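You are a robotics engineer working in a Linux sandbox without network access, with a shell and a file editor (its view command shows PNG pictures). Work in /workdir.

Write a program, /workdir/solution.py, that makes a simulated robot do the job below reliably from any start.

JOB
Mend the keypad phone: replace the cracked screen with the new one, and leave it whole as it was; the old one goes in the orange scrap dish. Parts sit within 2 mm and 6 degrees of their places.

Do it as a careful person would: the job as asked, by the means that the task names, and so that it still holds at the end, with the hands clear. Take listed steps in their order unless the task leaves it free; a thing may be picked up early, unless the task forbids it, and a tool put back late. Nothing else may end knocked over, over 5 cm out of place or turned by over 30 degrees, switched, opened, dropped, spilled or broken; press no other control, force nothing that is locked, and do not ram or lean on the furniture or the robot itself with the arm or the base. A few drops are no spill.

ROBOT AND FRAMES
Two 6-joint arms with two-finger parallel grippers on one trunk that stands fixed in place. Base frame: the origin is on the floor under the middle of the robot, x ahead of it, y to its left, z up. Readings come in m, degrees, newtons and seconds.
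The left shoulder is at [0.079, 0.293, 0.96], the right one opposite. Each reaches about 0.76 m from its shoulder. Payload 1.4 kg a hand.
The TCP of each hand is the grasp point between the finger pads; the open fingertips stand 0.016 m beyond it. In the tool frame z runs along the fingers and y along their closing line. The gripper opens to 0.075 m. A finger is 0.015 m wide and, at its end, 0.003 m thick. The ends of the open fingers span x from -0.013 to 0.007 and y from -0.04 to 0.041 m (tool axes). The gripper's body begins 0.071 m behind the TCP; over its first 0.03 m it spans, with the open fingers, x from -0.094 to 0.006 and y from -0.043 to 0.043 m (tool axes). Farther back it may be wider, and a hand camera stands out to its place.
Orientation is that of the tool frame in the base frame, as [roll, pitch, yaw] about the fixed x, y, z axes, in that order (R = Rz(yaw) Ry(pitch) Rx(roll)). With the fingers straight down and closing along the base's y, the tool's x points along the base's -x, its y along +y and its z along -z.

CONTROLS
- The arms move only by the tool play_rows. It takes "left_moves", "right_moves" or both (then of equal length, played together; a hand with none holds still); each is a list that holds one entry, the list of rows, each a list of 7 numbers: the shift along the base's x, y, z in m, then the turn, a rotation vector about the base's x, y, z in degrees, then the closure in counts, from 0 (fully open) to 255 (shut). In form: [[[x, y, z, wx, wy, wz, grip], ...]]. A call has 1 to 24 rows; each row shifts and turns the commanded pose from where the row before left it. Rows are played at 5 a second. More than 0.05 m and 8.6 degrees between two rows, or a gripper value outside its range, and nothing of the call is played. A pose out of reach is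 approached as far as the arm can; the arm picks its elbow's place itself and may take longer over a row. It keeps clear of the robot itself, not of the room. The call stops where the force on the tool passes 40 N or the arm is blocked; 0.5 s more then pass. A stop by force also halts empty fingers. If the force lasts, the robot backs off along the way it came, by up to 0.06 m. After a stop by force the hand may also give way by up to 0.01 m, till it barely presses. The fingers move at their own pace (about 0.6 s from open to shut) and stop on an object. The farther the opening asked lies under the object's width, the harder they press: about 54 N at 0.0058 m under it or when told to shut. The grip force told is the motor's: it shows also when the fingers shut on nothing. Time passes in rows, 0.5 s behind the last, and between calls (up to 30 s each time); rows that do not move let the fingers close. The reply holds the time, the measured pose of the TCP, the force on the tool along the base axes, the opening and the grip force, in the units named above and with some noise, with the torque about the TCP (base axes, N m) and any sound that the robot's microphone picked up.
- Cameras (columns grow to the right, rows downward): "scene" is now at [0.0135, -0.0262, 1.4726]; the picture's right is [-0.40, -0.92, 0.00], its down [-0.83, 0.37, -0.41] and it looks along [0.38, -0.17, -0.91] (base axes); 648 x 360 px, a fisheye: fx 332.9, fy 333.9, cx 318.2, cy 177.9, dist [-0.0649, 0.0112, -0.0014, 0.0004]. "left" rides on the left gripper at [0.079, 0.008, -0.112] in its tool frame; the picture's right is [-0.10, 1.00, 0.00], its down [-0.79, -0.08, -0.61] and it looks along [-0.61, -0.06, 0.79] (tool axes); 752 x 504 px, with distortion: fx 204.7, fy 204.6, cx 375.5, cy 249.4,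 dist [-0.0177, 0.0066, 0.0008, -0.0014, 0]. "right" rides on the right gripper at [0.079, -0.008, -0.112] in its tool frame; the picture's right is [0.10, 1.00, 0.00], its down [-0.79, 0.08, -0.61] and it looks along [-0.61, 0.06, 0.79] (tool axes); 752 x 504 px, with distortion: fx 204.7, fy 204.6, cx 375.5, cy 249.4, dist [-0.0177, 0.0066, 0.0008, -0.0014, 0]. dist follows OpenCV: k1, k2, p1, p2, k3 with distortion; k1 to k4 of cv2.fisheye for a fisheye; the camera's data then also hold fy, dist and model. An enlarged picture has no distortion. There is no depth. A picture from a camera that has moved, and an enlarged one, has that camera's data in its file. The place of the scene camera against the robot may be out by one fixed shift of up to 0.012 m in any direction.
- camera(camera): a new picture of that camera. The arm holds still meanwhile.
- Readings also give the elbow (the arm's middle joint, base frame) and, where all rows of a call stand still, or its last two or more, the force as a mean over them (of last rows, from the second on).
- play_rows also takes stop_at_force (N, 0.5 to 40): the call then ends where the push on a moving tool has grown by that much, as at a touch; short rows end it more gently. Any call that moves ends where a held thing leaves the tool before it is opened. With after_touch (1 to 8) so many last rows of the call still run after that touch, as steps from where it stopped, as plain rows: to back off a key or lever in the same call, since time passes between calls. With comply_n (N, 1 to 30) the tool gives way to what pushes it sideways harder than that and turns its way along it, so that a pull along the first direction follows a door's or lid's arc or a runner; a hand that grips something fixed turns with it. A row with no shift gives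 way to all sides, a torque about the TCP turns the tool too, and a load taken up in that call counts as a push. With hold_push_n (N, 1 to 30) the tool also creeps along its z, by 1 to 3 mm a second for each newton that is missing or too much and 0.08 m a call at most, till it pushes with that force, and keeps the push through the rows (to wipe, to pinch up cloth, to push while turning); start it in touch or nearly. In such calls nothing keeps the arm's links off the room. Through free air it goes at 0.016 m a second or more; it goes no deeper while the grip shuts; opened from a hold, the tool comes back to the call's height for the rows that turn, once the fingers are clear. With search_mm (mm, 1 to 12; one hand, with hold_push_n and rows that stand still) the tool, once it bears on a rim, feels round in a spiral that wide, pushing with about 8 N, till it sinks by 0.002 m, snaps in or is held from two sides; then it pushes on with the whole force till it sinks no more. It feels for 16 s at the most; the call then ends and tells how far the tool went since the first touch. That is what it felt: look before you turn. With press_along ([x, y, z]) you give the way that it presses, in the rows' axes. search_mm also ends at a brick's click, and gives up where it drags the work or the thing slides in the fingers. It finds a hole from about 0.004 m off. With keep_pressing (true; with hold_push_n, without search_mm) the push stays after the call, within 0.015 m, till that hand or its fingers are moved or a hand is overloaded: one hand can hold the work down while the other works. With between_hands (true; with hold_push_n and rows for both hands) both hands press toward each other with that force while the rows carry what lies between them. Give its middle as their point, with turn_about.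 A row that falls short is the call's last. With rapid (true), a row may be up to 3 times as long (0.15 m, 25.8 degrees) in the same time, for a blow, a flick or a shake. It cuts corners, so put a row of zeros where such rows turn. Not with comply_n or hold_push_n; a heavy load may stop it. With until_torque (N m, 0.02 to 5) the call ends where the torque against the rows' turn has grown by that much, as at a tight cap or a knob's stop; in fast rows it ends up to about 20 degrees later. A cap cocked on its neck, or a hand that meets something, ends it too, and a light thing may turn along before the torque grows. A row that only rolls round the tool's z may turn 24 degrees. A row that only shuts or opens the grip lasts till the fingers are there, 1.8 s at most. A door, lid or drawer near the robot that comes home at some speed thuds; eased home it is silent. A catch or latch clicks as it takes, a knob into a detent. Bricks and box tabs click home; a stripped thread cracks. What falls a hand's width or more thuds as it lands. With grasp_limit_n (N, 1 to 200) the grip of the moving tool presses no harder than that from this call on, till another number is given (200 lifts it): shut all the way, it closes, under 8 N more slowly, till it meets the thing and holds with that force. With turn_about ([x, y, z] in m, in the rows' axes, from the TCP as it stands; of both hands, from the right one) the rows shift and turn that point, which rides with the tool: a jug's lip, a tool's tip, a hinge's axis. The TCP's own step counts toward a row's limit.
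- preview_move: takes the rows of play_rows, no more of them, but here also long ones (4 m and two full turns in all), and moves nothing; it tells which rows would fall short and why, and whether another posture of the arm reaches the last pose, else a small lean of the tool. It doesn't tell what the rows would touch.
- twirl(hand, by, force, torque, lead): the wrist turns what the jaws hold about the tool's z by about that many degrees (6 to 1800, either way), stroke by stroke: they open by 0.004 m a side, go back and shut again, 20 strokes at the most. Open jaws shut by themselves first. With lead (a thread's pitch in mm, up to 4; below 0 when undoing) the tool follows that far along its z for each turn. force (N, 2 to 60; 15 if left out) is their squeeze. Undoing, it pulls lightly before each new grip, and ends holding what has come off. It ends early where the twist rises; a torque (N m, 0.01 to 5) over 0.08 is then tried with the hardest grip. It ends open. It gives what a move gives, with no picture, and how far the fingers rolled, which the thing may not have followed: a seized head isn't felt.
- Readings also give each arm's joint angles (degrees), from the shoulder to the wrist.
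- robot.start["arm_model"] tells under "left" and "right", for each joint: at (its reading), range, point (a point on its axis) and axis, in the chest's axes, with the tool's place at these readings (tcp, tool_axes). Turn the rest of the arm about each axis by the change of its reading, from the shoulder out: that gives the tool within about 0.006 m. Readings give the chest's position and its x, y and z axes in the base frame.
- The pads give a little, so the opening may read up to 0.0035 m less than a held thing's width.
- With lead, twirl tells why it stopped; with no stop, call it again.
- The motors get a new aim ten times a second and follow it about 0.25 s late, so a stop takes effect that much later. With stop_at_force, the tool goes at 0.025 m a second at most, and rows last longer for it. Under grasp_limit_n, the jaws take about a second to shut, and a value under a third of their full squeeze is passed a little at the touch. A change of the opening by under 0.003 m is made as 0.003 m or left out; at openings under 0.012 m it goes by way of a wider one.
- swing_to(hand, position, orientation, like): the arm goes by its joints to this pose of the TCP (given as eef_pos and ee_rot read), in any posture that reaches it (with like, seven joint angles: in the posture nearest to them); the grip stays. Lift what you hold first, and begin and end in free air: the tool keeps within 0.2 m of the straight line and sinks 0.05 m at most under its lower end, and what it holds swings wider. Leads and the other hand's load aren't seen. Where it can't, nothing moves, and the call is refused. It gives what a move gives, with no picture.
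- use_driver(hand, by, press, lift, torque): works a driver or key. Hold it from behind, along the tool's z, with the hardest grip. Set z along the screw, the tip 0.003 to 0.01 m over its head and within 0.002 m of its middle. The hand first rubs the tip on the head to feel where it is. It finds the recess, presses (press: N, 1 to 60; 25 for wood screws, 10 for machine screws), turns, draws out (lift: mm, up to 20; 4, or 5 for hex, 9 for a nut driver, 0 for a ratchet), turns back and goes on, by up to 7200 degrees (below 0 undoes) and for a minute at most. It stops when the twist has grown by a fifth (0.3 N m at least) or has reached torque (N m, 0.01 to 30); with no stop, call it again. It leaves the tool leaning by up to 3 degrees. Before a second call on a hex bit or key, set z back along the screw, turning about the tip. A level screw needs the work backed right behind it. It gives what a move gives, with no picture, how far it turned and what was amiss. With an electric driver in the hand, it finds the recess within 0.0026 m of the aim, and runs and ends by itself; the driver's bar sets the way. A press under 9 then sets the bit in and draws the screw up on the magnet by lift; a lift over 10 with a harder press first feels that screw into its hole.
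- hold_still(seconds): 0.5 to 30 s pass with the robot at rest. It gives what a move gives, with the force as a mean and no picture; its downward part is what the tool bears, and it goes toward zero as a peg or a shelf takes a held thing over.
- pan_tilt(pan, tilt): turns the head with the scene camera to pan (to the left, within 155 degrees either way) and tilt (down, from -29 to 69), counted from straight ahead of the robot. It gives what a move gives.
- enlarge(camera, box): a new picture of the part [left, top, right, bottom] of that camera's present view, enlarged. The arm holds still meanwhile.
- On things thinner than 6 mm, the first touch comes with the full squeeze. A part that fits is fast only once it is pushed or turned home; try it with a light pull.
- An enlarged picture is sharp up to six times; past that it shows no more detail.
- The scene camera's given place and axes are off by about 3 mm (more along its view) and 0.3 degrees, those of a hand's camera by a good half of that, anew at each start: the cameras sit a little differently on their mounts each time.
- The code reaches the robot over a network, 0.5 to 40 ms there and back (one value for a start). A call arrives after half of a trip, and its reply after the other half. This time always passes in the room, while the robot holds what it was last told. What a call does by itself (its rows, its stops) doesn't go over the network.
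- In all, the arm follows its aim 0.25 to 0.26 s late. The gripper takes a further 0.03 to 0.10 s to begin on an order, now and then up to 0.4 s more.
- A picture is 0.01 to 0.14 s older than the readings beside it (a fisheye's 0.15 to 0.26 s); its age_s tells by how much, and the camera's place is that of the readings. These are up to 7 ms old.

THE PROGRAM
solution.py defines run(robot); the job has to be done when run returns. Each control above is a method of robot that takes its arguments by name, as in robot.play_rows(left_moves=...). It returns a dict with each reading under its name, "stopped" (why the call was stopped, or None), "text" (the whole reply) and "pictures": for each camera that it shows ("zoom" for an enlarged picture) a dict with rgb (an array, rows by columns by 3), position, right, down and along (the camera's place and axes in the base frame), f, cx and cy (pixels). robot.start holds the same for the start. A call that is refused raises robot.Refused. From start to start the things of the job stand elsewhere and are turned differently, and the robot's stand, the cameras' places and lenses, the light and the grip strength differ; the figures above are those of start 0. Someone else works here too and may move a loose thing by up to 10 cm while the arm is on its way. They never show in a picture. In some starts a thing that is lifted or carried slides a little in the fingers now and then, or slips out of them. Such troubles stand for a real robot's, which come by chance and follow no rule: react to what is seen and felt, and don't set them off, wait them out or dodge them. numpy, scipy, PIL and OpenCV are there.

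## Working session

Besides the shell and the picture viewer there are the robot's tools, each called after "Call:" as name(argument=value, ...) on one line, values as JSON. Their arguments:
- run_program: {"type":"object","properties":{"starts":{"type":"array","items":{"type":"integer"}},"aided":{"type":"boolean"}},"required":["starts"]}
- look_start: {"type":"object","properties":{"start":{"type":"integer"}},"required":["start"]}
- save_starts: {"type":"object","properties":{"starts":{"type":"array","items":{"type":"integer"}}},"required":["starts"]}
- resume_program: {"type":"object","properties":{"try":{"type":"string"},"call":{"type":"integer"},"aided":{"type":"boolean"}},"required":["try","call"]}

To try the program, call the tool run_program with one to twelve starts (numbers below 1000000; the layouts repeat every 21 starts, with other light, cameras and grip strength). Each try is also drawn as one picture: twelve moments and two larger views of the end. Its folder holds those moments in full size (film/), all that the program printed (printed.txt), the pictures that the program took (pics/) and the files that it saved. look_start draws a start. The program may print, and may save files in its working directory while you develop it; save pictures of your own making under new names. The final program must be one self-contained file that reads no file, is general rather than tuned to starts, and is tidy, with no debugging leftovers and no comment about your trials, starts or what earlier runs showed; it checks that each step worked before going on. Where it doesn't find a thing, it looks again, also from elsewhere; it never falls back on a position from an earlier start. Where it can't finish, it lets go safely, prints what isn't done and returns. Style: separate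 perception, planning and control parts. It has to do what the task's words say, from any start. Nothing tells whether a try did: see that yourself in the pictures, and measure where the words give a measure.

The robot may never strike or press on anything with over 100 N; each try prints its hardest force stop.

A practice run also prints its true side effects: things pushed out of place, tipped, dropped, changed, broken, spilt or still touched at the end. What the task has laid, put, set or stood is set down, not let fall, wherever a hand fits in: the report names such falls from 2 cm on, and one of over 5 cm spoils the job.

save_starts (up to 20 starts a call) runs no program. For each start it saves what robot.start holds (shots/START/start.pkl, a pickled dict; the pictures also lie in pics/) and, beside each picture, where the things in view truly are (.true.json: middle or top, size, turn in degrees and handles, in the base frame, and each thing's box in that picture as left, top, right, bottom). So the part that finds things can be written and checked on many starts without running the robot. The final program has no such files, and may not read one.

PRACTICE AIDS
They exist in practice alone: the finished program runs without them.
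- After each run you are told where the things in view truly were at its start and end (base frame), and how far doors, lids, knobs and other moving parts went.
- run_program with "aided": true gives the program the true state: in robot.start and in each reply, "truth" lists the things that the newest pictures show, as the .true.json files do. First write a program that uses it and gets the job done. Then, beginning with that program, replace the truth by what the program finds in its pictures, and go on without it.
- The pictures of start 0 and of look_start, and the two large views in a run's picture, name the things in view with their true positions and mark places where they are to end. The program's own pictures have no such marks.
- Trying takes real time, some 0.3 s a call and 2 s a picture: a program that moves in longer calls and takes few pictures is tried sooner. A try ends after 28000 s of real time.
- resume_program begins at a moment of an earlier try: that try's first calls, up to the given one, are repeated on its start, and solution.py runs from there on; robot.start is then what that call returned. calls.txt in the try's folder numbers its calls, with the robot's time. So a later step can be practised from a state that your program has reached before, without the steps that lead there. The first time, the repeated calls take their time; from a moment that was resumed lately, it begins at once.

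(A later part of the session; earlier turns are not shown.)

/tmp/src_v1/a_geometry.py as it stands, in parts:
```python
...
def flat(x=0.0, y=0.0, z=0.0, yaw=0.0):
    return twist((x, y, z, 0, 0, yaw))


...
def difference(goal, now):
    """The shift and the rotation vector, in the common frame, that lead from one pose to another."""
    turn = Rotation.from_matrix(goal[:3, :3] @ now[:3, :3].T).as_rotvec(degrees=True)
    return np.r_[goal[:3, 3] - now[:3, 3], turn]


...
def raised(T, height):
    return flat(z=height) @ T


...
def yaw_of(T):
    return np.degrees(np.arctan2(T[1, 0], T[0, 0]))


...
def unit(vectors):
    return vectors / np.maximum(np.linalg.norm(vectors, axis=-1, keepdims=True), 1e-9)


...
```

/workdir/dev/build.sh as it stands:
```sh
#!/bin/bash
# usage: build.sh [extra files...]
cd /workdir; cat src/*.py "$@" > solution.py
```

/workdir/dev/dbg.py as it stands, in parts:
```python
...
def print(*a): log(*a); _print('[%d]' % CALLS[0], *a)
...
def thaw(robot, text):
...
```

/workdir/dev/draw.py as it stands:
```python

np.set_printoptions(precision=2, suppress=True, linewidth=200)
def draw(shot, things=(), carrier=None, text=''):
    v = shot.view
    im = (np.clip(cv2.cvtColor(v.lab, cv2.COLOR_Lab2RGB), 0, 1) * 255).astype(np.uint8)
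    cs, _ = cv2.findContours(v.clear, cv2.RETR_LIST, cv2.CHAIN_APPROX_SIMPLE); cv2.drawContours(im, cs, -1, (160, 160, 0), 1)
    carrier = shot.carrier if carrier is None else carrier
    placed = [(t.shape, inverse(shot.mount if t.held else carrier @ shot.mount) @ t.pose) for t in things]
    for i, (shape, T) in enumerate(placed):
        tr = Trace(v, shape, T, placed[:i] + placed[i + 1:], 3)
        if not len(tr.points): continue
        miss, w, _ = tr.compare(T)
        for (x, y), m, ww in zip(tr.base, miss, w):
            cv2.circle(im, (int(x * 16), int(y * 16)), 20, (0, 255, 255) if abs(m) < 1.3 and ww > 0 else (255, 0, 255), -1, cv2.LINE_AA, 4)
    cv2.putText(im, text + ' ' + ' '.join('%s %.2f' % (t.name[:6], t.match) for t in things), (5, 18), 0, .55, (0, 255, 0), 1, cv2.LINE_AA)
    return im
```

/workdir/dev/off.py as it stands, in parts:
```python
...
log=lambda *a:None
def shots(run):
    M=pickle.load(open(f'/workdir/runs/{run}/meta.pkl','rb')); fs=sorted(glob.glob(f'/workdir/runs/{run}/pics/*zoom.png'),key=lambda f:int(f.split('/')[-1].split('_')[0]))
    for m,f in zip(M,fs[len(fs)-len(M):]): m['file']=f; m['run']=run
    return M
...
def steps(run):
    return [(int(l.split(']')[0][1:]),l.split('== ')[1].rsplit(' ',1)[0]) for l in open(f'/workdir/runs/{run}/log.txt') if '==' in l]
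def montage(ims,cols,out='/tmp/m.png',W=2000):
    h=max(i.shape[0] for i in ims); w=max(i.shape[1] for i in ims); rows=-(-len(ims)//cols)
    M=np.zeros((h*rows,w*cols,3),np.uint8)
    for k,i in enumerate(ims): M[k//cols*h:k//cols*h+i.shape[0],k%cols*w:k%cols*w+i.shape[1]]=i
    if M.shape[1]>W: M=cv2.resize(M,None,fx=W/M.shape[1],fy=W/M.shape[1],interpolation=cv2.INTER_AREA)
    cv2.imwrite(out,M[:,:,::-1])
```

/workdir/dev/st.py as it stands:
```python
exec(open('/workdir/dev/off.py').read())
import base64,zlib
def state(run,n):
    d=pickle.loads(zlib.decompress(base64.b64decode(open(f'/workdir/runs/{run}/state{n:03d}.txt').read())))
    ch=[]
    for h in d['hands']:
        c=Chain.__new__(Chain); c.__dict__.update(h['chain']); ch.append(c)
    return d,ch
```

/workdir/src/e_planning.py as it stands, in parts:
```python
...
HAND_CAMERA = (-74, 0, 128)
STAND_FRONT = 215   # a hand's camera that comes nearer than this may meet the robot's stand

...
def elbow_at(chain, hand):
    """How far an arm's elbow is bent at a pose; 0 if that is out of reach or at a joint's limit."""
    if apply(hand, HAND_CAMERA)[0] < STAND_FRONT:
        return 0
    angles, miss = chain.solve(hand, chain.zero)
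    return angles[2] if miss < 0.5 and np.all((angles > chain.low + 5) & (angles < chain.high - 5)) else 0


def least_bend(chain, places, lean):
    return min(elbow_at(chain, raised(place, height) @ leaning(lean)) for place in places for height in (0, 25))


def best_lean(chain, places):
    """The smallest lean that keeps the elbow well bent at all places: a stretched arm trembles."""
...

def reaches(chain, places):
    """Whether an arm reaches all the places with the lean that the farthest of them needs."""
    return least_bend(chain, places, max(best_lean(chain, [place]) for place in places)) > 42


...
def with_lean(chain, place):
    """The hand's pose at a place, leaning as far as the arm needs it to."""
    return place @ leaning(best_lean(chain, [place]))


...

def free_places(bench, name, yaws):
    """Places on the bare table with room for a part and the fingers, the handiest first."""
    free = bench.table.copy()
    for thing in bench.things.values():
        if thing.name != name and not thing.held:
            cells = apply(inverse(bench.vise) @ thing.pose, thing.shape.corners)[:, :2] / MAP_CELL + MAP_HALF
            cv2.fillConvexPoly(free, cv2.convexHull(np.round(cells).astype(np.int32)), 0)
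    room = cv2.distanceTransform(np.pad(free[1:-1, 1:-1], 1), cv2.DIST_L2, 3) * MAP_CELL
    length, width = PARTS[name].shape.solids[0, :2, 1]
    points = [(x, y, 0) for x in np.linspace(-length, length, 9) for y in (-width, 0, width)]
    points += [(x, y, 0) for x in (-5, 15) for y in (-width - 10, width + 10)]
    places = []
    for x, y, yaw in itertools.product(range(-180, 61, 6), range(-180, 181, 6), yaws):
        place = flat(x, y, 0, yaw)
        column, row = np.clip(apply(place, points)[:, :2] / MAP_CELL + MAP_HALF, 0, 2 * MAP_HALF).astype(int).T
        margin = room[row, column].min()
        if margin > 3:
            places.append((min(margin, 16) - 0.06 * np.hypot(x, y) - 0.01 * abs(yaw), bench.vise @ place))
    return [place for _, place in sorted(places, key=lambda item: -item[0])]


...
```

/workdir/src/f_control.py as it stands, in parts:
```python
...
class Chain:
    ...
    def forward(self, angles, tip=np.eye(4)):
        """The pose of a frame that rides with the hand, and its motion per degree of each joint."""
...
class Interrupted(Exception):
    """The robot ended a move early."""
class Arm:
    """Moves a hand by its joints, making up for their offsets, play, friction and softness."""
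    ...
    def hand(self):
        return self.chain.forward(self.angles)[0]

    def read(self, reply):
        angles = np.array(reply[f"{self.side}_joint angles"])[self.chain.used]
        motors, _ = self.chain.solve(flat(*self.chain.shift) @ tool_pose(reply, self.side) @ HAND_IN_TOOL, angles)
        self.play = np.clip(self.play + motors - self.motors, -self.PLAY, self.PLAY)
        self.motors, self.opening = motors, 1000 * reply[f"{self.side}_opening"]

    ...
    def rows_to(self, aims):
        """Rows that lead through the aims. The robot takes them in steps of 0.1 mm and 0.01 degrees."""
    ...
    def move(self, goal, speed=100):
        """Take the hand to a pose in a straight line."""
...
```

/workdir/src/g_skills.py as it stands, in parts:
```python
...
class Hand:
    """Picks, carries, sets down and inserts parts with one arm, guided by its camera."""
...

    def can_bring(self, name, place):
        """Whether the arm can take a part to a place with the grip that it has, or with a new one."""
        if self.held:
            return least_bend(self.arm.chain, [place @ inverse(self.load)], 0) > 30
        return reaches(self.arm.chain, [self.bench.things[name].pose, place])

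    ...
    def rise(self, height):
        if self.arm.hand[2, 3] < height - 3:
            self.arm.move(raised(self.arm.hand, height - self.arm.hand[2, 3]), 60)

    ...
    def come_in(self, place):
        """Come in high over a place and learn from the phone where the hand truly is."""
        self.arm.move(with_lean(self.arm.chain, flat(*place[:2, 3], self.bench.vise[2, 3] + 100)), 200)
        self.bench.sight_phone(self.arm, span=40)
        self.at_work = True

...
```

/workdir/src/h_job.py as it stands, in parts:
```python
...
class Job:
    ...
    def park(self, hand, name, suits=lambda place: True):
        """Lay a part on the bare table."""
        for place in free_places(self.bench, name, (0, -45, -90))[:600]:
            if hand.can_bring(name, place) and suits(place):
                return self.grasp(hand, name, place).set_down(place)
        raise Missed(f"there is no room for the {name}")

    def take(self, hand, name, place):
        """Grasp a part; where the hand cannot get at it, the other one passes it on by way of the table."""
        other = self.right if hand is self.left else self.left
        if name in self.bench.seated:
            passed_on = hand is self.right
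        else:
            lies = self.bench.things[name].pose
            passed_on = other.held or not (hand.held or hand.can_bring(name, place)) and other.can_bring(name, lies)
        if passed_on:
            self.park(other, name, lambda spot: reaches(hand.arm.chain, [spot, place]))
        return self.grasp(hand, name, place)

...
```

View /tmp/m.png

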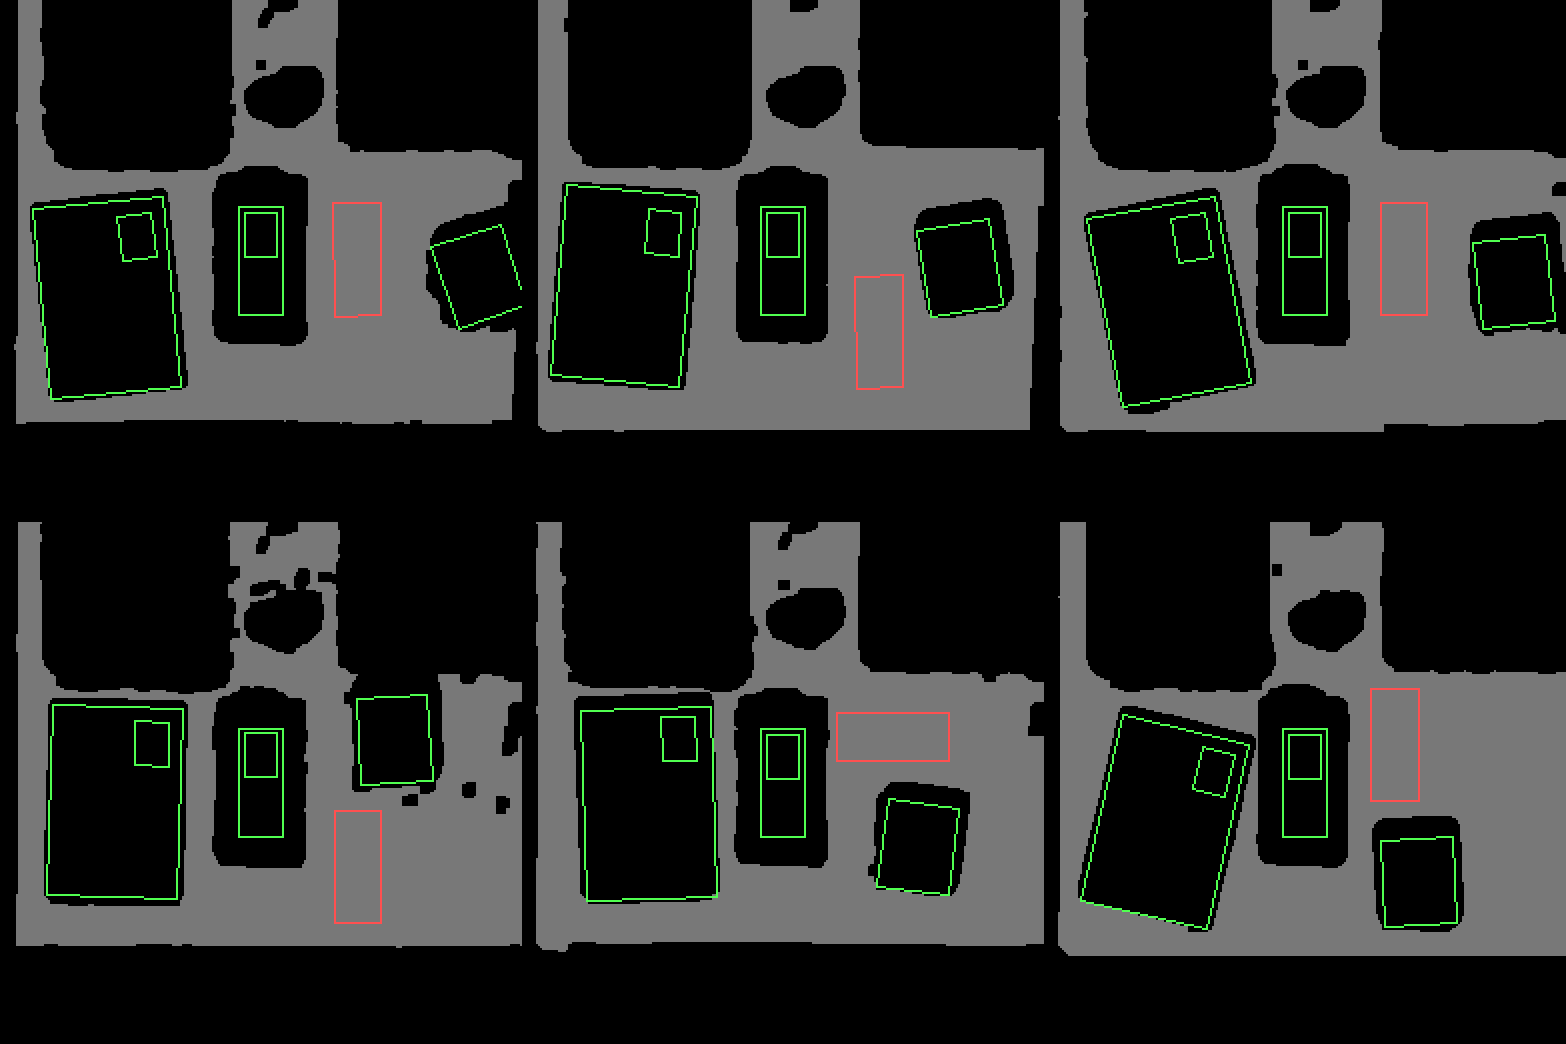

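```bash
cd /workdir; cat > dev/ed.py <<'E'
def sub(f,a,b):
    f='/workdir/src/'+f; s=open(f).read(); assert s.count(a)==1,(f,a,s.count(a)); open(f,'w').write(s.replace(a,b))
def between(f,a,b,new):
    f='/workdir/src/'+f; s=open(f).read(); i=s.index(a); j=s.index(b,i) if b else len(s); open(f,'w').write(s[:i]+new+s[j:])
E
python3 - <<'E'
exec(open('/workdir/dev/ed.py').read())
sub('e_planning.py','''STAND_FRONT = 215 ''','''EASY_REACH = 480    # on the table, from the shoulder
STAND_FRONT = 215 ''')
sub('e_planning.py','''def reaches(chain, places):
    """Whether an arm reaches all the places with the lean that the farthest of them needs."""
    return least_bend(chain, places, max(best_lean(chain, [place]) for place in places)) > 42
''','''def reaches(chain, places, bend=42):
    """Whether an arm reaches all the places with the lean that the farthest of them needs."""
    return least_bend(chain, places, max(best_lean(chain, [place]) for place in places)) > bend


def drawn_in(chain, hand):
    """A pose of the hand, brought as much nearer to the shoulder as the arm needs to reach it."""
    inward = unit((chain.points[0] - hand[:3, 3]) * (1, 1, 0))
    poses = (flat(*step * inward) @ hand for step in range(0, 100, 10))
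    return next((T for T in poses if elbow_at(chain, T) > 25), hand)
''')
sub('e_planning.py','def free_places(bench, name, yaws):','def free_places(bench, name, chain):')
sub('e_planning.py','range(-180, 181, 6), yaws):','range(-180, 181, 6), (0, -45, -90)):')
sub('e_planning.py','''            places.append((min(margin, 16) - 0.06 * np.hypot(x, y) - 0.01 * abs(yaw), bench.vise @ place))
''','''            place = bench.vise @ place
            stretch = max(np.linalg.norm(place[:2, 3] - chain.points[0, :2]) - EASY_REACH, 0)
            places.append((min(margin, 16) - 0.06 * np.hypot(x, y) - 0.01 * abs(yaw) - 0.1 * stretch, place))
''')
sub('h_job.py','free_places(self.bench, name, (0, -45, -90))','free_places(self.bench, name, hand.arm.chain)')
sub('g_skills.py','''    def can_bring(self, name, place):''','''    def can_bring(self, name, place, bend=42):''')
sub('g_skills.py','[self.bench.things[name].pose, place])','[self.bench.things[name].pose, place], bend)')
sub('g_skills.py','''            self.arm.move(raised(self.arm.hand, height - self.arm.hand[2, 3]), 60)''','''            self.arm.move(drawn_in(self.arm.chain, raised(self.arm.hand, height - self.arm.hand[2, 3])), 60)''')
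sub('g_skills.py','''        self.arm.move(with_lean(self.arm.chain, flat(*place[:2, 3], self.bench.vise[2, 3] + 100)), 200)
''','''        chain = self.arm.chain
        self.arm.move(drawn_in(chain, with_lean(chain, flat(*place[:2, 3], self.bench.vise[2, 3] + 100))), 200)
''')
sub('h_job.py','''            lies = self.bench.things[name].pose
            passed_on = other.held or not (hand.held or hand.can_bring(name, place)) and other.can_bring(name, lies)
''','''            at_hand = hand.held or hand.can_bring(name, place, bend=35)
            passed_on = other.held or not at_hand and other.can_bring(name, self.bench.things[name].pose)
''')
E
cat > dev/t26.py <<'E'
exec(open('/workdir/dev/off.py').read())
import os; os.chdir('/tmp')
exec(open('/workdir/dev/dbg.py').read()); print=_print
latest={}
for d in sorted(glob.glob('/workdir/runs/05[3-68]_start*')):
    st=sorted(glob.glob(d+'/state0*.txt'))
    if len(st)>=4: latest[int(d.split('start')[-1])%21]=st[1]
for k in sorted(latest):
    job=thaw(None,open(latest[k]).read())
    b=job.bench; L,R=job.left.arm.chain,job.right.arm.chain
    out=[k,b.vise[:2,3].round()]
    def fake(hand,name,onward):
        class H:
            def set_down(s,p):
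                lean=max(best_lean(hand.arm.chain,[q]) for q in (p,b.things[name].pose))
                b.things[name]=replace(b.things[name],pose=p); out.extend([name[:5],p[:2,3].round(),round(yaw_of(p)),'b%d'%least_bend(hand.arm.chain,[p],lean)])
                if name in b.seated: b.seated.remove(name)
            def put_on(s,*a): out.extend([name[:5],hand.arm.side,a[0]]); raise StopIteration
        return H()
    job.grasp=fake; job.use=lambda *a:None
    t=time.process_time()
    for step in job.steps[-6:-3]:
        try: step[1]()
        except StopIteration: pass
        except Missed as e: out.append(str(e))
        out.append('%.0fs'%(time.process_time()-t)); t=time.process_time()
    print(*out)
E
python3 dev/t26.py; python3 - <<'E'
exec(open('/workdir/dev/st.py').read())
d,(L,R)=state('058_start80',53); print(L.points, R.points[0])
E
```

```text
0 [515.  91.] cover [413. -22.] -90 b79 0s frame left mat 0s crack left dish 1s
1 [420.  95.] cover [294.  83.] -90 b113 0s frame left mat 0s crack left dish 0s
2 [413.   2.] cover [281.   8.] -90 b109 0s frame left mat 0s crack left dish 1s
3 [460. 154.] cover [352.  34.] -90 b91 0s frame left mat 0s crack left dish 0s
4 [520. 144.] cover [441.  24.] -90 b77 0s frame left mat 0s crack left dish 1s
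5 [517.  49.] cover [398.  -5.] -90 b96 0s frame left mat 0s crack left dish 1s
6 [518. 153.] cover [470.  57.] 0 b77 0s frame left mat 0s crack left dish 1s
7 [565. 148.] cover [439. 154.] -90 b102 0s frame left mat 0s crack left dish 0s
8 [415.  94.] cover [450. -26.] -90 b74 0s frame left mat 0s crack left dish 0s
9 [518.  46.] cover [428. -49.] 0 b78 0s frame left mat 0s crack [392.  47.] 0 b112 crack right dish 3s
10 [464.   4.] cover [368. -86.] 0 b74 0s frame left mat 0s crack [344.   4.] 0 b107 crack right dish 3s
11 [513.  45.] cover [423. -46.] -45 b88 0s frame left mat 0s crack [387.  50.] -45 b118 crack right dish 2s
12 [413. 108.] cover [450. -12.] -90 b72 0s frame left mat 0s crack left dish 0s
13 [510.  97.] cover [402. -17.] -90 b83 0s frame left mat 0s crack left dish 1s
14 [464.  55.] cover [344.  55.] -90 b107 0s frame left mat 0s crack left dish 0s
15 [463.  -5.] cover [343. -65.] -90 b91 0s frame left mat 0s crack [343.  49.] -45 b126 crack right dish 2s
16 [513.  50.] cover [387.  51.] -90 b105 0s frame left mat 0s crack left dish 1s
17 [459.  -0.] cover [375. -97.] 0 b72 0s frame left mat 0s crack [339.  29.] -45 b122 crack right dish 5s
18 [512.  91.] cover [428.  -5.] 0 b80 0s frame left mat 0s crack [386.  91.] 0 b118 crack right dish 2s
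19 [420. -54.] cover [ 336. -144.] -45 b76 1s frame left mat 0s crack [ 432. -138.] -90 b46 crack right dish 8s
20 [411.   7.] cover [327. -82.] -45 b75 0s frame left mat 0s crack [417. -77.] 0 b72 crack right dish 4s
[[  60.16  300.09  919.  ]
 [  75.56  287.28  959.9 ]
 [ 103.85  263.98 1221.3 ]
 [ 296.42  104.54 1254.7 ]
 [ 326.92   79.33 1180.7 ]
 [ 296.32  104.34 1145.4 ]] [  60.04 -299.91  919.  ]
```

```bash
cd /workdir; sed -i 's/EASY_REACH = 480 /EASY_REACH = 525 /; s/- 0.1 \* stretch/- 0.15 * stretch/' src/e_planning.py; python3 dev/t26.py
```

```text
0 [515.  91.] cover [413. -22.] -90 b79 0s frame left mat 0s crack left dish 1s
1 [420.  95.] cover [294.  83.] -90 b113 0s frame left mat 0s crack left dish 0s
2 [413.   2.] cover [406. -94.] 0 b71 0s frame left mat 0s crack left dish 1s
3 [460. 154.] cover [352.  34.] -90 b91 0s frame left mat 0s crack left dish 0s
4 [520. 144.] cover [441.  24.] -90 b77 0s frame left mat 0s crack left dish 1s
5 [517.  49.] cover [398.  -5.] -90 b96 0s frame left mat 0s crack left dish 1s
6 [518. 153.] cover [518.  63.] 0 b75 0s frame left mat 0s crack left dish 2s
7 [565. 148.] cover [439. 154.] -90 b102 0s frame left mat 0s crack left dish 0s
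8 [415.  94.] cover [450. -26.] -90 b74 0s frame left mat 0s crack left dish 0s
9 [518.  46.] cover [434. -49.] 0 b76 1s frame left mat 0s crack [392.  47.] 0 b112 crack right dish 3s
10 [464.   4.] cover [368. -86.] 0 b74 0s frame left mat 0s crack [344.   4.] 0 b107 crack right dish 3s
11 [513.  45.] cover [447. -51.] 0 b73 1s frame left mat 0s crack [387.  44.] 0 b112 crack right dish 2s
12 [413. 108.] cover [450. -12.] -90 b72 0s frame left mat 0s crack left dish 0s
13 [510.  97.] cover [402. -17.] -90 b83 0s frame left mat 0s crack left dish 1s
14 [464.  55.] cover [344.  55.] -90 b107 1s frame left mat 0s crack left dish 0s
15 [463.  -5.] cover [ 391. -101.] 0 b69 0s frame left mat 0s crack [343.  49.] -45 b126 crack right dish 5s
16 [513.  50.] cover [387.  51.] -90 b105 0s frame left mat 0s crack left dish 1s
17 [459.  -0.] cover [405. -96.] 0 b64 1s frame left mat 0s crack [339.  29.] -45 b122 crack right dish 5s
18 [512.  91.] cover [434.  -5.] 0 b78 0s frame left mat 0s crack [386.  91.] 0 b118 crack right dish 2s
19 [420. -54.] cover [ 336. -144.] -45 b76 1s frame left mat 0s crack [ 432. -138.] -90 b46 crack right dish 6s
20 [411.   7.] cover [327. -82.] -45 b75 0s frame left mat 0s crack [417. -77.] 0 b72 crack right dish 2s
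```

```bash
cd /workdir; cat > dev/drop.py <<'E'

_run0 = run
def run(robot):
    rng = np.random.default_rng(int(robot.start['pictures']['scene']['rgb'].astype(np.int64).sum()) + SEED)
    want = dict(n=int(rng.choice(CARRIES)), share=rng.uniform(0.1, 0.9), seen=-1, armed=False)
    travel, play = Hand.travel, Arm.play_aims
    def travel2(self, goal):
        if self.held and np.linalg.norm(difference(goal, self.arm.hand)[:2]) > 45 and (self.held, self.arm.side, self.bench.seated[:]) != want.get('last'):
            want['seen'] += 1; want['last'] = (self.held, self.arm.side, self.bench.seated[:])
            want['armed'] = want['seen'] == want['n'] and self.held
        travel(self, goal)
    def play2(self, aims, **o):
        xy = np.array([self.chain.forward(a)[0][:2, 3] for a in aims]); d = np.linalg.norm(xy - xy[0], axis=1)
        if want['armed'] and d[-1] > 35:
            k = int(np.argmax(d > want['share'] * d[-1])); aims = aims[:k + 2]; rows = self.rows_to(aims)
            for r in rows[k:]: r[6] = 255 * (1 - (self.opening + 6) / 75)
            rows = rows + [[0, 0, 0, 0, 0, 0, rows[-1][6]], [0, 0, 0, 0, 0, 0, 255.0]]
            for f in range(0, len(rows), 24): self.read(self.robot.play_rows(**{f"{self.side}_moves": [rows[f:f + 24]]}))
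            self.aim = aims[-1]; print('DROP', want['armed'], want['n'], round(want['share'], 2)); want['armed'] = False
            raise Interrupted('dropped')
        play(self, aims, **o)
    Hand.travel, Arm.play_aims = travel2, play2
    _run0(robot)
E
echo "SEED=0; CARRIES=[0,1,2,3,3,4,5]" > /tmp/p.py; dev/build.sh dev/draw.py dev/dbg.py /tmp/p.py dev/drop.py; python3 -c "import solution"
```

```text
(no output)
```

Call:
run_program(starts=[0,1,2,3,4,5,6,7,8,12,13,14])

```text
start 0: the program ran to its end; ended at 124 s after 80 calls; force stops 0; side effects: none; picture: runs/059_start0/film.png
truly, at the start (base frame, m): new screen middle [0.539, 0.177, 0.766], turned -92.0 degrees; keypad middle [0.488, 0.1, 0.786], turned -90.0 degrees; front cover middle [0.515, 0.1, 0.784], turned -90.0 degrees; cracked screen middle [0.542, 0.1, 0.783], turned -90.0 degrees; orange scrap dish top [0.515, -0.026, 0.754], turned -92.0 degrees; scrap dish middle [0.515, -0.026, 0.76], turned -92.0 degrees; screen rest middle [0.483, 0.213, 0.757], turned -92.0 degrees
truly, at the end (base frame, m): new screen middle [0.539, 0.177, 0.766], turned -92.0 degrees; keypad middle [0.471, 0.161, 0.765], turned 99.0 degrees; screen frame middle [0.491, 0.15, 0.769], turned 88.0 degrees; front cover middle [0.42, -0.021, 0.754], turned -180.0 degrees; cracked screen middle [0.542, 0.1, 0.783], turned -90.0 degrees; orange scrap dish top [0.515, -0.026, 0.754], turned -92.0 degrees; screen rest middle [0.483, 0.213, 0.757], turned -92.0 degrees
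truly, parts that move: kitchen scale tare button slides from 0 (shut) to 2 (open) mm: -0 at the start, -0 to -0 on the way, -0 at the end
[71] DROP frame 1 0.19
[71] Trouble: dropped.
[75] Trouble: there is no room for the frame.
[76] Trouble: there is no room for the frame.
[77] Trouble: there is no room for the frame.
[78] Trouble: there is no room for the frame.
[79] Trouble: there is no room for the frame.
[80] Not done: take off the frame; put the cracked screen in the dish; put in the new screen; press the frame back on; press the cover back on.

start 1: the program ran to its end; ended at 407 s after 265 calls; force stops 0; side effects: none; picture: runs/059_start1/film.png
truly, at the start (base frame, m): new screen middle [0.445, 0.225, 0.766], turned -76.0 degrees; keypad middle [0.388, 0.1, 0.786], turned -90.0 degrees; front cover middle [0.415, 0.1, 0.784], turned -90.0 degrees; cracked screen middle [0.442, 0.1, 0.783], turned -90.0 degrees; orange scrap dish top [0.376, 0.002, 0.754], turned -88.0 degrees; scrap dish middle [0.376, 0.002, 0.76], turned -88.0 degrees; screen rest middle [0.38, 0.244, 0.757], turned -76.0 degrees; kitchen scale tare button middle [0.534, 0.165, 0.769], slid to -0.0 (shut 0.0, open 0.002); kitchen scale middle [0.62, 0.22, 0.759], turned -90.0 degrees
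truly, at the end (base frame, m): new screen middle [0.442, 0.1, 0.783], turned -90.0 degrees; keypad middle [0.388, 0.1, 0.786], turned -90.0 degrees; screen frame middle [0.415, 0.1, 0.783], turned -90.0 degrees; front cover middle [0.415, 0.1, 0.784], turned -90.0 degrees; cracked screen middle [0.376, 0.003, 0.756], turned -163.0 degrees; orange scrap dish top [0.376, 0.002, 0.754], turned -88.0 degrees; screen rest middle [0.38, 0.244, 0.757], turned -76.0 degrees; kitchen scale tare button middle [0.534, 0.165, 0.769], slid to -0.0 (shut 0.0, open 0.002); scrap dish middle [0.376, 0.002, 0.76], turned -88.0 degrees
truly, parts that move: kitchen scale tare button slides from 0 (shut) to 2 (open) mm: -0 at the start, -0 to -0 on the way, -0 at the end; tweezer leg turns from 0 (shut) to 3 (open) degrees: -0 at the start, -0 to -0 on the way, -0 at the end
[77] DROP frame 1 0.63
[77] Trouble: dropped.
[85] Trouble: the frame is not where it was expected.
[92] Trouble: the frame is not where it was expected.
[225] Trouble: the cover is not where it was expected.
[265] The phone is mended.

start 2: the program ran to its end; ended at 264 s after 113 calls; force stops 0; side effects: none; picture: runs/059_start2/film.png
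truly, at the start (base frame, m): new screen middle [0.446, 0.132, 0.766], turned -86.0 degrees; keypad middle [0.388, 0.0, 0.786], turned -90.0 degrees; front cover middle [0.415, 0.0, 0.784], turned -90.0 degrees; cracked screen middle [0.442, 0.0, 0.783], turned -90.0 degrees; orange scrap dish top [0.334, -0.184, 0.754], turned -124.0 degrees; screen rest middle [0.386, 0.162, 0.757], turned -86.0 degrees; scrap dish middle [0.334, -0.184, 0.76], turned -124.0 degrees; kitchen scale tare button middle [0.534, 0.065, 0.769], slid to -0.0 (shut 0.0, open 0.002); kitchen scale middle [0.62, 0.12, 0.759], turned -90.0 degrees
truly, at the end (base frame, m): new screen middle [0.446, 0.132, 0.766], turned -86.0 degrees; keypad middle [0.381, 0.075, 0.754], turned 89.0 degrees; screen frame middle [0.41, 0.194, 0.766], turned 93.0 degrees; front cover middle [0.401, -0.096, 0.754], turned -90.0 degrees; cracked screen middle [0.442, 0.0, 0.783], turned -90.0 degrees; orange scrap dish top [0.334, -0.184, 0.754], turned -124.0 degrees; scrap dish middle [0.334, -0.184, 0.76], turned -124.0 degrees; screen rest middle [0.386, 0.162, 0.757], turned -86.0 degrees
truly, parts that move: kitchen scale tare button slides from 0 (shut) to 2 (open) mm: -0 at the start, -0 to -0 on the way, -0 at the end; tweezer leg turns from 0 (shut) to 3 (open) degrees: -0 at the start, -0 to -0 on the way, -0 at the end
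[60] DROP frame 1 0.13
[60] Trouble: dropped.
[105] Trouble: the frame is not where it was expected.
[109] Trouble: there is no room for the frame.
[110] Trouble: there is no room for the frame.
[111] Trouble: there is no room for the frame.
[112] Trouble: there is no room for the frame.
[113] Not done: take off the frame; put the cracked screen in the dish; put in the new screen; press the frame back on; press the cover back on.

start 3: the program ran to its end; ended at 324 s after 217 calls; force stops 0; side effects: none; picture: runs/059_start3/film.png
truly, at the start (base frame, m): new screen middle [0.504, 0.27, 0.766], turned -89.0 degrees; keypad middle [0.438, 0.15, 0.786], turned -90.0 degrees; front cover middle [0.465, 0.15, 0.784], turned -90.0 degrees; cracked screen middle [0.492, 0.15, 0.783], turned -90.0 degrees; orange scrap dish top [0.458, 0.046, 0.754], turned -86.0 degrees; screen rest middle [0.445, 0.303, 0.757], turned -89.0 degrees; scrap dish middle [0.458, 0.046, 0.76], turned -86.0 degrees; kitchen scale tare button middle [0.584, 0.215, 0.769], slid to -0.0 (shut 0.0, open 0.002); kitchen scale middle [0.67, 0.27, 0.759], turned -90.0 degrees
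truly, at the end (base frame, m): new screen middle [0.492, 0.15, 0.783], turned -90.0 degrees; keypad middle [0.438, 0.15, 0.786], turned -90.0 degrees; screen frame middle [0.465, 0.15, 0.783], turned -90.0 degrees; front cover middle [0.465, 0.15, 0.784], turned -90.0 degrees; cracked screen middle [0.457, 0.047, 0.756], turned -101.0 degrees; orange scrap dish top [0.458, 0.046, 0.754], turned -86.0 degrees; screen rest middle [0.445, 0.303, 0.757], turned -89.0 degrees; kitchen scale tare button middle [0.584, 0.215, 0.769], slid to -0.0 (shut 0.0, open 0.002)
truly, parts that move: kitchen scale tare button slides from 0 (shut) to 2 (open) mm: -0 at the start, -0 to -0 on the way, -0 at the end; tweezer leg turns from 0 (shut) to 3 (open) degrees: -0 at the start, -0 to -0 on the way, -0 at the end
[61] DROP frame 1 0.79
[61] Trouble: dropped.
[217] The phone is mended.

start 4: the program ran to its end; ended at 456 s after 298 calls; force stops 0; side effects: none; picture: runs/059_start4/film.png
truly, at the start (base frame, m): new screen middle [0.55, 0.28, 0.766], turned -89.0 degrees; keypad middle [0.488, 0.15, 0.786], turned -90.0 degrees; front cover middle [0.515, 0.15, 0.784], turned -90.0 degrees; cracked screen middle [0.542, 0.15, 0.783], turned -90.0 degrees; orange scrap dish top [0.544, 0.027, 0.754], turned -61.0 degrees; screen rest middle [0.491, 0.313, 0.757], turned -89.0 degrees; scrap dish middle [0.544, 0.027, 0.76], turned -61.0 degrees; kitchen scale tare button middle [0.634, 0.215, 0.769], slid to -0.0 (shut 0.0, open 0.002)
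truly, at the end (base frame, m): new screen middle [0.542, 0.15, 0.783], turned -90.0 degrees; keypad middle [0.488, 0.15, 0.786], turned -90.0 degrees; screen frame middle [0.515, 0.15, 0.783], turned -90.0 degrees; front cover middle [0.515, 0.15, 0.784], turned -90.0 degrees; cracked screen middle [0.544, 0.027, 0.756], turned -136.0 degrees; orange scrap dish top [0.544, 0.027, 0.754], turned -61.0 degrees; screen rest middle [0.491, 0.314, 0.757], turned -89.0 degrees
truly, parts that move: kitchen scale tare button slides from 0 (shut) to 2 (open) mm: -0 at the start, -0 to -0 on the way, -0 at the end
[157] DROP frame 4 0.69
[157] Trouble: dropped.
[167] Trouble: the frame is not where it was expected.
[177] Trouble: the frame is not where it was expected.
[298] The phone is mended.

start 5: the program ran to its end; ended at 236 s after 162 calls; force stops 0; side effects: none; picture: runs/059_start5/film.png
truly, at the start (base frame, m): new screen middle [0.521, 0.183, 0.766], turned -91.0 degrees; keypad middle [0.488, 0.05, 0.786], turned -90.0 degrees; front cover middle [0.515, 0.05, 0.784], turned -90.0 degrees; cracked screen middle [0.542, 0.05, 0.783], turned -90.0 degrees; orange scrap dish top [0.466, -0.103, 0.754], turned -69.0 degrees; screen rest middle [0.464, 0.218, 0.757], turned -91.0 degrees; scrap dish middle [0.466, -0.103, 0.76], turned -69.0 degrees; kitchen scale tare button middle [0.634, 0.115, 0.769], slid to -0.0 (shut 0.0, open 0.002); kitchen scale middle [0.72, 0.17, 0.759], turned -90.0 degrees
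truly, at the end (base frame, m): new screen middle [0.521, 0.183, 0.766], turned -91.0 degrees; keypad middle [0.458, 0.111, 0.756], turned -90.0 degrees; screen frame middle [0.485, 0.112, 0.753], turned -90.0 degrees; front cover middle [0.395, 0.059, 0.754], turned -180.0 degrees; cracked screen middle [0.542, 0.05, 0.783], turned -90.0 degrees; orange scrap dish top [0.466, -0.103, 0.754], turned -69.0 degrees; screen rest middle [0.464, 0.218, 0.757], turned -91.0 degrees; scrap dish middle [0.466, -0.103, 0.76], turned -69.0 degrees
truly, parts that move: kitchen scale tare button slides from 0 (shut) to 2 (open) mm: -0 at the start, -0 to -0 on the way, -0 at the end; tweezer leg turns from 0 (shut) to 3 (open) degrees: -0 at the start, -0 to -0 on the way, -0 at the end
[90] DROP frame 1 0.39
[90] Trouble: dropped.
[143] Trouble: the jaws got no good grip on the frame.
[145] Trouble: something holds the hand up.
[147] Trouble: something holds the hand up.
[149] Trouble: something holds the hand up.
[151] Trouble: something holds the hand up.
[152] Trouble: something holds the hand up.
[154] Trouble: something holds the hand up.
[156] Trouble: something holds the hand up.
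[158] Trouble: something holds the hand up.
[160] Trouble: something holds the hand up.
[162] Trouble: something holds the hand up.
[162] Not done: take off the frame; put the cracked screen in the dish; put in the new screen; press the frame back on; press the cover back on.

start 6: the program ran to its end; ended at 333 s after 230 calls; force stops 0; side effects: none; picture: runs/059_start6/film.png
truly, at the start (base frame, m): new screen middle [0.524, 0.233, 0.766], turned -95.0 degrees; keypad middle [0.488, 0.15, 0.786], turned -90.0 degrees; front cover middle [0.515, 0.15, 0.784], turned -90.0 degrees; cracked screen middle [0.542, 0.15, 0.783], turned -90.0 degrees; orange scrap dish top [0.496, -0.05, 0.754], turned -54.0 degrees; screen rest middle [0.469, 0.272, 0.757], turned -95.0 degrees; scrap dish middle [0.496, -0.05, 0.76], turned -54.0 degrees; kitchen scale tare button middle [0.634, 0.215, 0.769], slid to -0.0 (shut 0.0, open 0.002)
truly, at the end (base frame, m): new screen middle [0.542, 0.15, 0.783], turned -90.0 degrees; keypad middle [0.488, 0.15, 0.786], turned -90.0 degrees; screen frame middle [0.515, 0.15, 0.783], turned -90.0 degrees; front cover middle [0.515, 0.15, 0.784], turned -90.0 degrees; cracked screen middle [0.495, -0.05, 0.756], turned -129.0 degrees; orange scrap dish top [0.496, -0.051, 0.754], turned -54.0 degrees; screen rest middle [0.469, 0.272, 0.757], turned -95.0 degrees; scrap dish middle [0.496, -0.051, 0.76], turned -54.0 degrees
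truly, parts that move: kitchen scale tare button slides from 0 (shut) to 2 (open) mm: -0 at the start, -0 to -0 on the way, -0 at the end; tweezer leg turns from 0 (shut) to 3 (open) degrees: -0 at the start, -0 to -0 on the way, -0 at the end
[32] DROP cover 0 0.53
[32] Trouble: dropped.
[230] The phone is mended.

start 7: the program ran to its end; ended at 491 s after 278 calls; force stops 0; side effects: none; picture: runs/059_start7/film.png
truly, at the start (base frame, m): new screen middle [0.576, 0.24, 0.766], turned -103.0 degrees; keypad middle [0.538, 0.15, 0.786], turned -90.0 degrees; front cover middle [0.565, 0.15, 0.784], turned -90.0 degrees; cracked screen middle [0.592, 0.15, 0.783], turned -90.0 degrees; orange scrap dish top [0.467, 0.035, 0.754], turned -87.0 degrees; scrap dish middle [0.467, 0.035, 0.76], turned -87.0 degrees; screen rest middle [0.527, 0.286, 0.757], turned -103.0 degrees; kitchen scale tare button middle [0.684, 0.215, 0.769], slid to -0.0 (shut 0.0, open 0.002)
truly, at the end (base frame, m): new screen middle [0.592, 0.15, 0.783], turned -90.0 degrees; keypad middle [0.538, 0.15, 0.786], turned -90.0 degrees; screen frame middle [0.565, 0.15, 0.783], turned -90.0 degrees; front cover middle [0.479, 0.134, 0.768], turned 176.0 degrees; cracked screen middle [0.468, 0.037, 0.756], turned -102.0 degrees; orange scrap dish top [0.467, 0.035, 0.754], turned -87.0 degrees; screen rest middle [0.527, 0.286, 0.757], turned -103.0 degrees
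truly, parts that move: kitchen scale tare button slides from 0 (shut) to 2 (open) mm: -0 at the start, -0 to -0 on the way, -0 at the end; tweezer leg turns from 0 (shut) to 3 (open) degrees: -0 at the start, -0 to -0 on the way, -0 at the end
[192] DROP cover 5 0.36
[192] Trouble: dropped.
[211] Trouble: the cover is not where it was expected.
[227] Trouble: the cover is not where it was expected.
[243] Trouble: the cover is not where it was expected.
[259] Trouble: the cover is not where it was expected.
[275] Trouble: the cover is not where it was expected.
[278] Not done: press the cover back on.

start 8: the program ran to its end; ended at 348 s after 239 calls; force stops 0; side effects: none; picture: runs/059_start8/film.png
truly, at the start (base frame, m): new screen middle [0.439, 0.196, 0.766], turned -100.0 degrees; keypad middle [0.388, 0.1, 0.786], turned -90.0 degrees; front cover middle [0.415, 0.1, 0.784], turned -90.0 degrees; cracked screen middle [0.442, 0.1, 0.783], turned -90.0 degrees; orange scrap dish top [0.34, -0.001, 0.754], turned -105.0 degrees; scrap dish middle [0.34, -0.001, 0.76], turned -105.0 degrees; screen rest middle [0.387, 0.239, 0.757], turned -100.0 degrees; kitchen scale tare button middle [0.534, 0.165, 0.769], slid to -0.0 (shut 0.0, open 0.002); kitchen scale middle [0.62, 0.22, 0.759], turned -90.0 degrees
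truly, at the end (base frame, m): new screen middle [0.442, 0.1, 0.783], turned -90.0 degrees; keypad middle [0.389, 0.1, 0.786], turned -90.0 degrees; screen frame middle [0.415, 0.1, 0.783], turned -90.0 degrees; front cover middle [0.415, 0.1, 0.784], turned -90.0 degrees; cracked screen middle [0.34, -0.001, 0.756], turned -120.0 degrees; orange scrap dish top [0.34, -0.001, 0.754], turned -105.0 degrees; screen rest middle [0.387, 0.239, 0.757], turned -100.0 degrees; kitchen scale tare button middle [0.534, 0.165, 0.769], slid to -0.0 (shut 0.0, open 0.002); scrap dish middle [0.34, -0.001, 0.76], turned -105.0 degrees
truly, parts that move: kitchen scale tare button slides from 0 (shut) to 2 (open) mm: -0 at the start, -0 to -0 on the way, -0 at the end; tweezer leg turns from 0 (shut) to 3 (open) degrees: -0 at the start, -0 to -0 on the way, -0 at the end
[198] DROP cover 5 0.33
[198] Trouble: dropped.
[239] The phone is mended.

start 12: the program ran to its end; ended at 326 s after 217 calls; force stops 0; side effects: none; picture: runs/059_start12/film.png
truly, at the start (base frame, m): new screen middle [0.427, 0.209, 0.766], turned -99.0 degrees; keypad middle [0.388, 0.1, 0.786], turned -90.0 degrees; front cover middle [0.415, 0.1, 0.784], turned -90.0 degrees; cracked screen middle [0.442, 0.1, 0.783], turned -90.0 degrees; orange scrap dish top [0.34, -0.03, 0.754], turned -91.0 degrees; scrap dish middle [0.34, -0.03, 0.76], turned -91.0 degrees; screen rest middle [0.375, 0.252, 0.757], turned -99.0 degrees; kitchen scale tare button middle [0.534, 0.165, 0.769], slid to -0.0 (shut 0.0, open 0.002); kitchen scale middle [0.62, 0.22, 0.759], turned -90.0 degrees
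truly, at the end (base frame, m): new screen middle [0.442, 0.1, 0.783], turned -90.0 degrees; keypad middle [0.388, 0.1, 0.786], turned -90.0 degrees; screen frame middle [0.415, 0.1, 0.783], turned -90.0 degrees; front cover middle [0.415, 0.1, 0.784], turned -90.0 degrees; cracked screen middle [0.339, -0.029, 0.756], turned -106.0 degrees; orange scrap dish top [0.34, -0.03, 0.754], turned -91.0 degrees; screen rest middle [0.375, 0.252, 0.757], turned -99.0 degrees; scrap dish middle [0.34, -0.03, 0.76], turned -91.0 degrees; kitchen scale tare button middle [0.534, 0.165, 0.769], slid to -0.0 (shut 0.0, open 0.002)
truly, parts that move: kitchen scale tare button slides from 0 (shut) to 2 (open) mm: -0 at the start, -0 to -0 on the way, -0 at the end; tweezer leg turns from 0 (shut) to 3 (open) degrees: -0 at the start, -0 to -0 on the way, -0 at the end
[86] DROP cracked screen 2 0.41
[86] Trouble: dropped.
[217] The phone is mended.

start 13: the program ran to its end; ended at 485 s after 326 calls; force stops 0; side effects: none; picture: runs/059_start13/film.png
truly, at the start (base frame, m): new screen middle [0.535, 0.181, 0.766], turned -91.0 degrees; keypad middle [0.488, 0.1, 0.786], turned -90.0 degrees; front cover middle [0.515, 0.1, 0.784], turned -90.0 degrees; cracked screen middle [0.542, 0.1, 0.783], turned -90.0 degrees; orange scrap dish top [0.517, -0.034, 0.754], turned -76.0 degrees; screen rest middle [0.477, 0.216, 0.757], turned -91.0 degrees; scrap dish middle [0.517, -0.034, 0.76], turned -76.0 degrees; kitchen scale tare button middle [0.634, 0.165, 0.769], slid to -0.0 (shut 0.0, open 0.002)
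truly, at the end (base frame, m): new screen middle [0.535, 0.181, 0.766], turned -91.0 degrees; keypad middle [0.478, 0.248, 0.769], turned -91.0 degrees; screen frame middle [0.505, 0.248, 0.766], turned -91.0 degrees; front cover middle [0.409, -0.011, 0.754], turned -180.0 degrees; cracked screen middle [0.511, 0.049, 0.757], turned -71.0 degrees; orange scrap dish top [0.517, -0.034, 0.754], turned -76.0 degrees; screen rest middle [0.477, 0.216, 0.757], turned -91.0 degrees
truly, parts that move: kitchen scale tare button slides from 0 (shut) to 2 (open) mm: -0 at the start, -0 to -0 on the way, -0 at the end; tweezer leg turns from 0 (shut) to 3 (open) degrees: -0 at the start, -0 to -0 on the way, -0 at the end
[107] DROP cracked screen 2 0.35
[107] Trouble: dropped.
[159] Trouble: the jaws got no good grip on the cracked screen.
[203] Trouble: the jaws got no good grip on the cracked screen.
[247] Trouble: the jaws got no good grip on the cracked screen.
[286] Trouble: the jaws got no good grip on the cracked screen.
[324] Trouble: the jaws got no good grip on the cracked screen.
[326] Not done: put the cracked screen in the dish; put in the new screen; press the frame back on; press the cover back on.

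start 14: the program ran to its end; ended at 227 s after 107 calls; force stops 0; side effects: none; picture: runs/059_start14/film.png
truly, at the start (base frame, m): new screen middle [0.507, 0.153, 0.766], turned -88.0 degrees; keypad middle [0.438, 0.05, 0.786], turned -90.0 degrees; front cover middle [0.465, 0.05, 0.784], turned -90.0 degrees; cracked screen middle [0.492, 0.05, 0.783], turned -90.0 degrees; orange scrap dish top [0.402, -0.087, 0.754], turned -97.0 degrees; scrap dish middle [0.402, -0.087, 0.76], turned -97.0 degrees; screen rest middle [0.448, 0.185, 0.757], turned -88.0 degrees; kitchen scale tare button middle [0.584, 0.115, 0.769], slid to -0.0 (shut 0.0, open 0.002); kitchen scale middle [0.67, 0.17, 0.759], turned -90.0 degrees
truly, at the end (base frame, m): new screen middle [0.507, 0.153, 0.766], turned -88.0 degrees; keypad middle [0.438, 0.05, 0.786], turned -90.0 degrees; screen frame middle [0.465, 0.05, 0.783], turned -90.0 degrees; front cover middle [0.388, 0.053, 0.771], turned -165.0 degrees; cracked screen middle [0.492, 0.05, 0.783], turned -90.0 degrees; orange scrap dish top [0.402, -0.087, 0.754], turned -97.0 degrees; screen rest middle [0.448, 0.185, 0.757], turned -88.0 degrees; scrap dish middle [0.402, -0.087, 0.76], turned -97.0 degrees
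truly, parts that move: kitchen scale tare button slides from 0 (shut) to 2 (open) mm: -0 at the start, -0 to -0 on the way, -0 at the end
[35] DROP cover 0 0.51
[35] Trouble: dropped.
[49] Trouble: the cover is not where it was expected.
[63] Trouble: the cover is not where it was expected.
[77] Trouble: the cover is not where it was expected.
[91] Trouble: the cover is not where it was expected.
[105] Trouble: the cover is not where it was expected.
[107] Not done: take off the cover; take off the frame; put the cracked screen in the dish; put in the new screen; press the frame back on; press the cover back on.
```

```bash
cd /workdir; cat > dev/drops.py <<'E'
exec(open('/workdir/dev/off.py').read())
ims=[]
for run in sorted(glob.glob(f'/workdir/runs/{sys.argv[1]}_start*'),key=lambda r:int(r.split('start')[-1])):
    run=run.split('/')[-1]
    if len(sys.argv)>3 and run.split('start')[-1] not in sys.argv[3:]: continue
    L=[l for l in open(f'/workdir/runs/{run}/log.txt') if 'DROP' in l]
    if not L: continue
    n=int(L[0].split(']')[0][1:]); m=[m for m in shots(run) if m['call']>n][0]
    im=cv2.imread(f'/workdir/runs/{run}/v{m["call"]:03d}.jpg')[:,:,::-1].copy(); cv2.putText(im,run,(5,45),0,.8,(255,255,0),2); ims.append(im)
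montage(ims,int(sys.argv[2]))
E
python3 dev/drops.py 059 3 0 2 5 7 13 14 1 4 8
```

```text
(no output)
```

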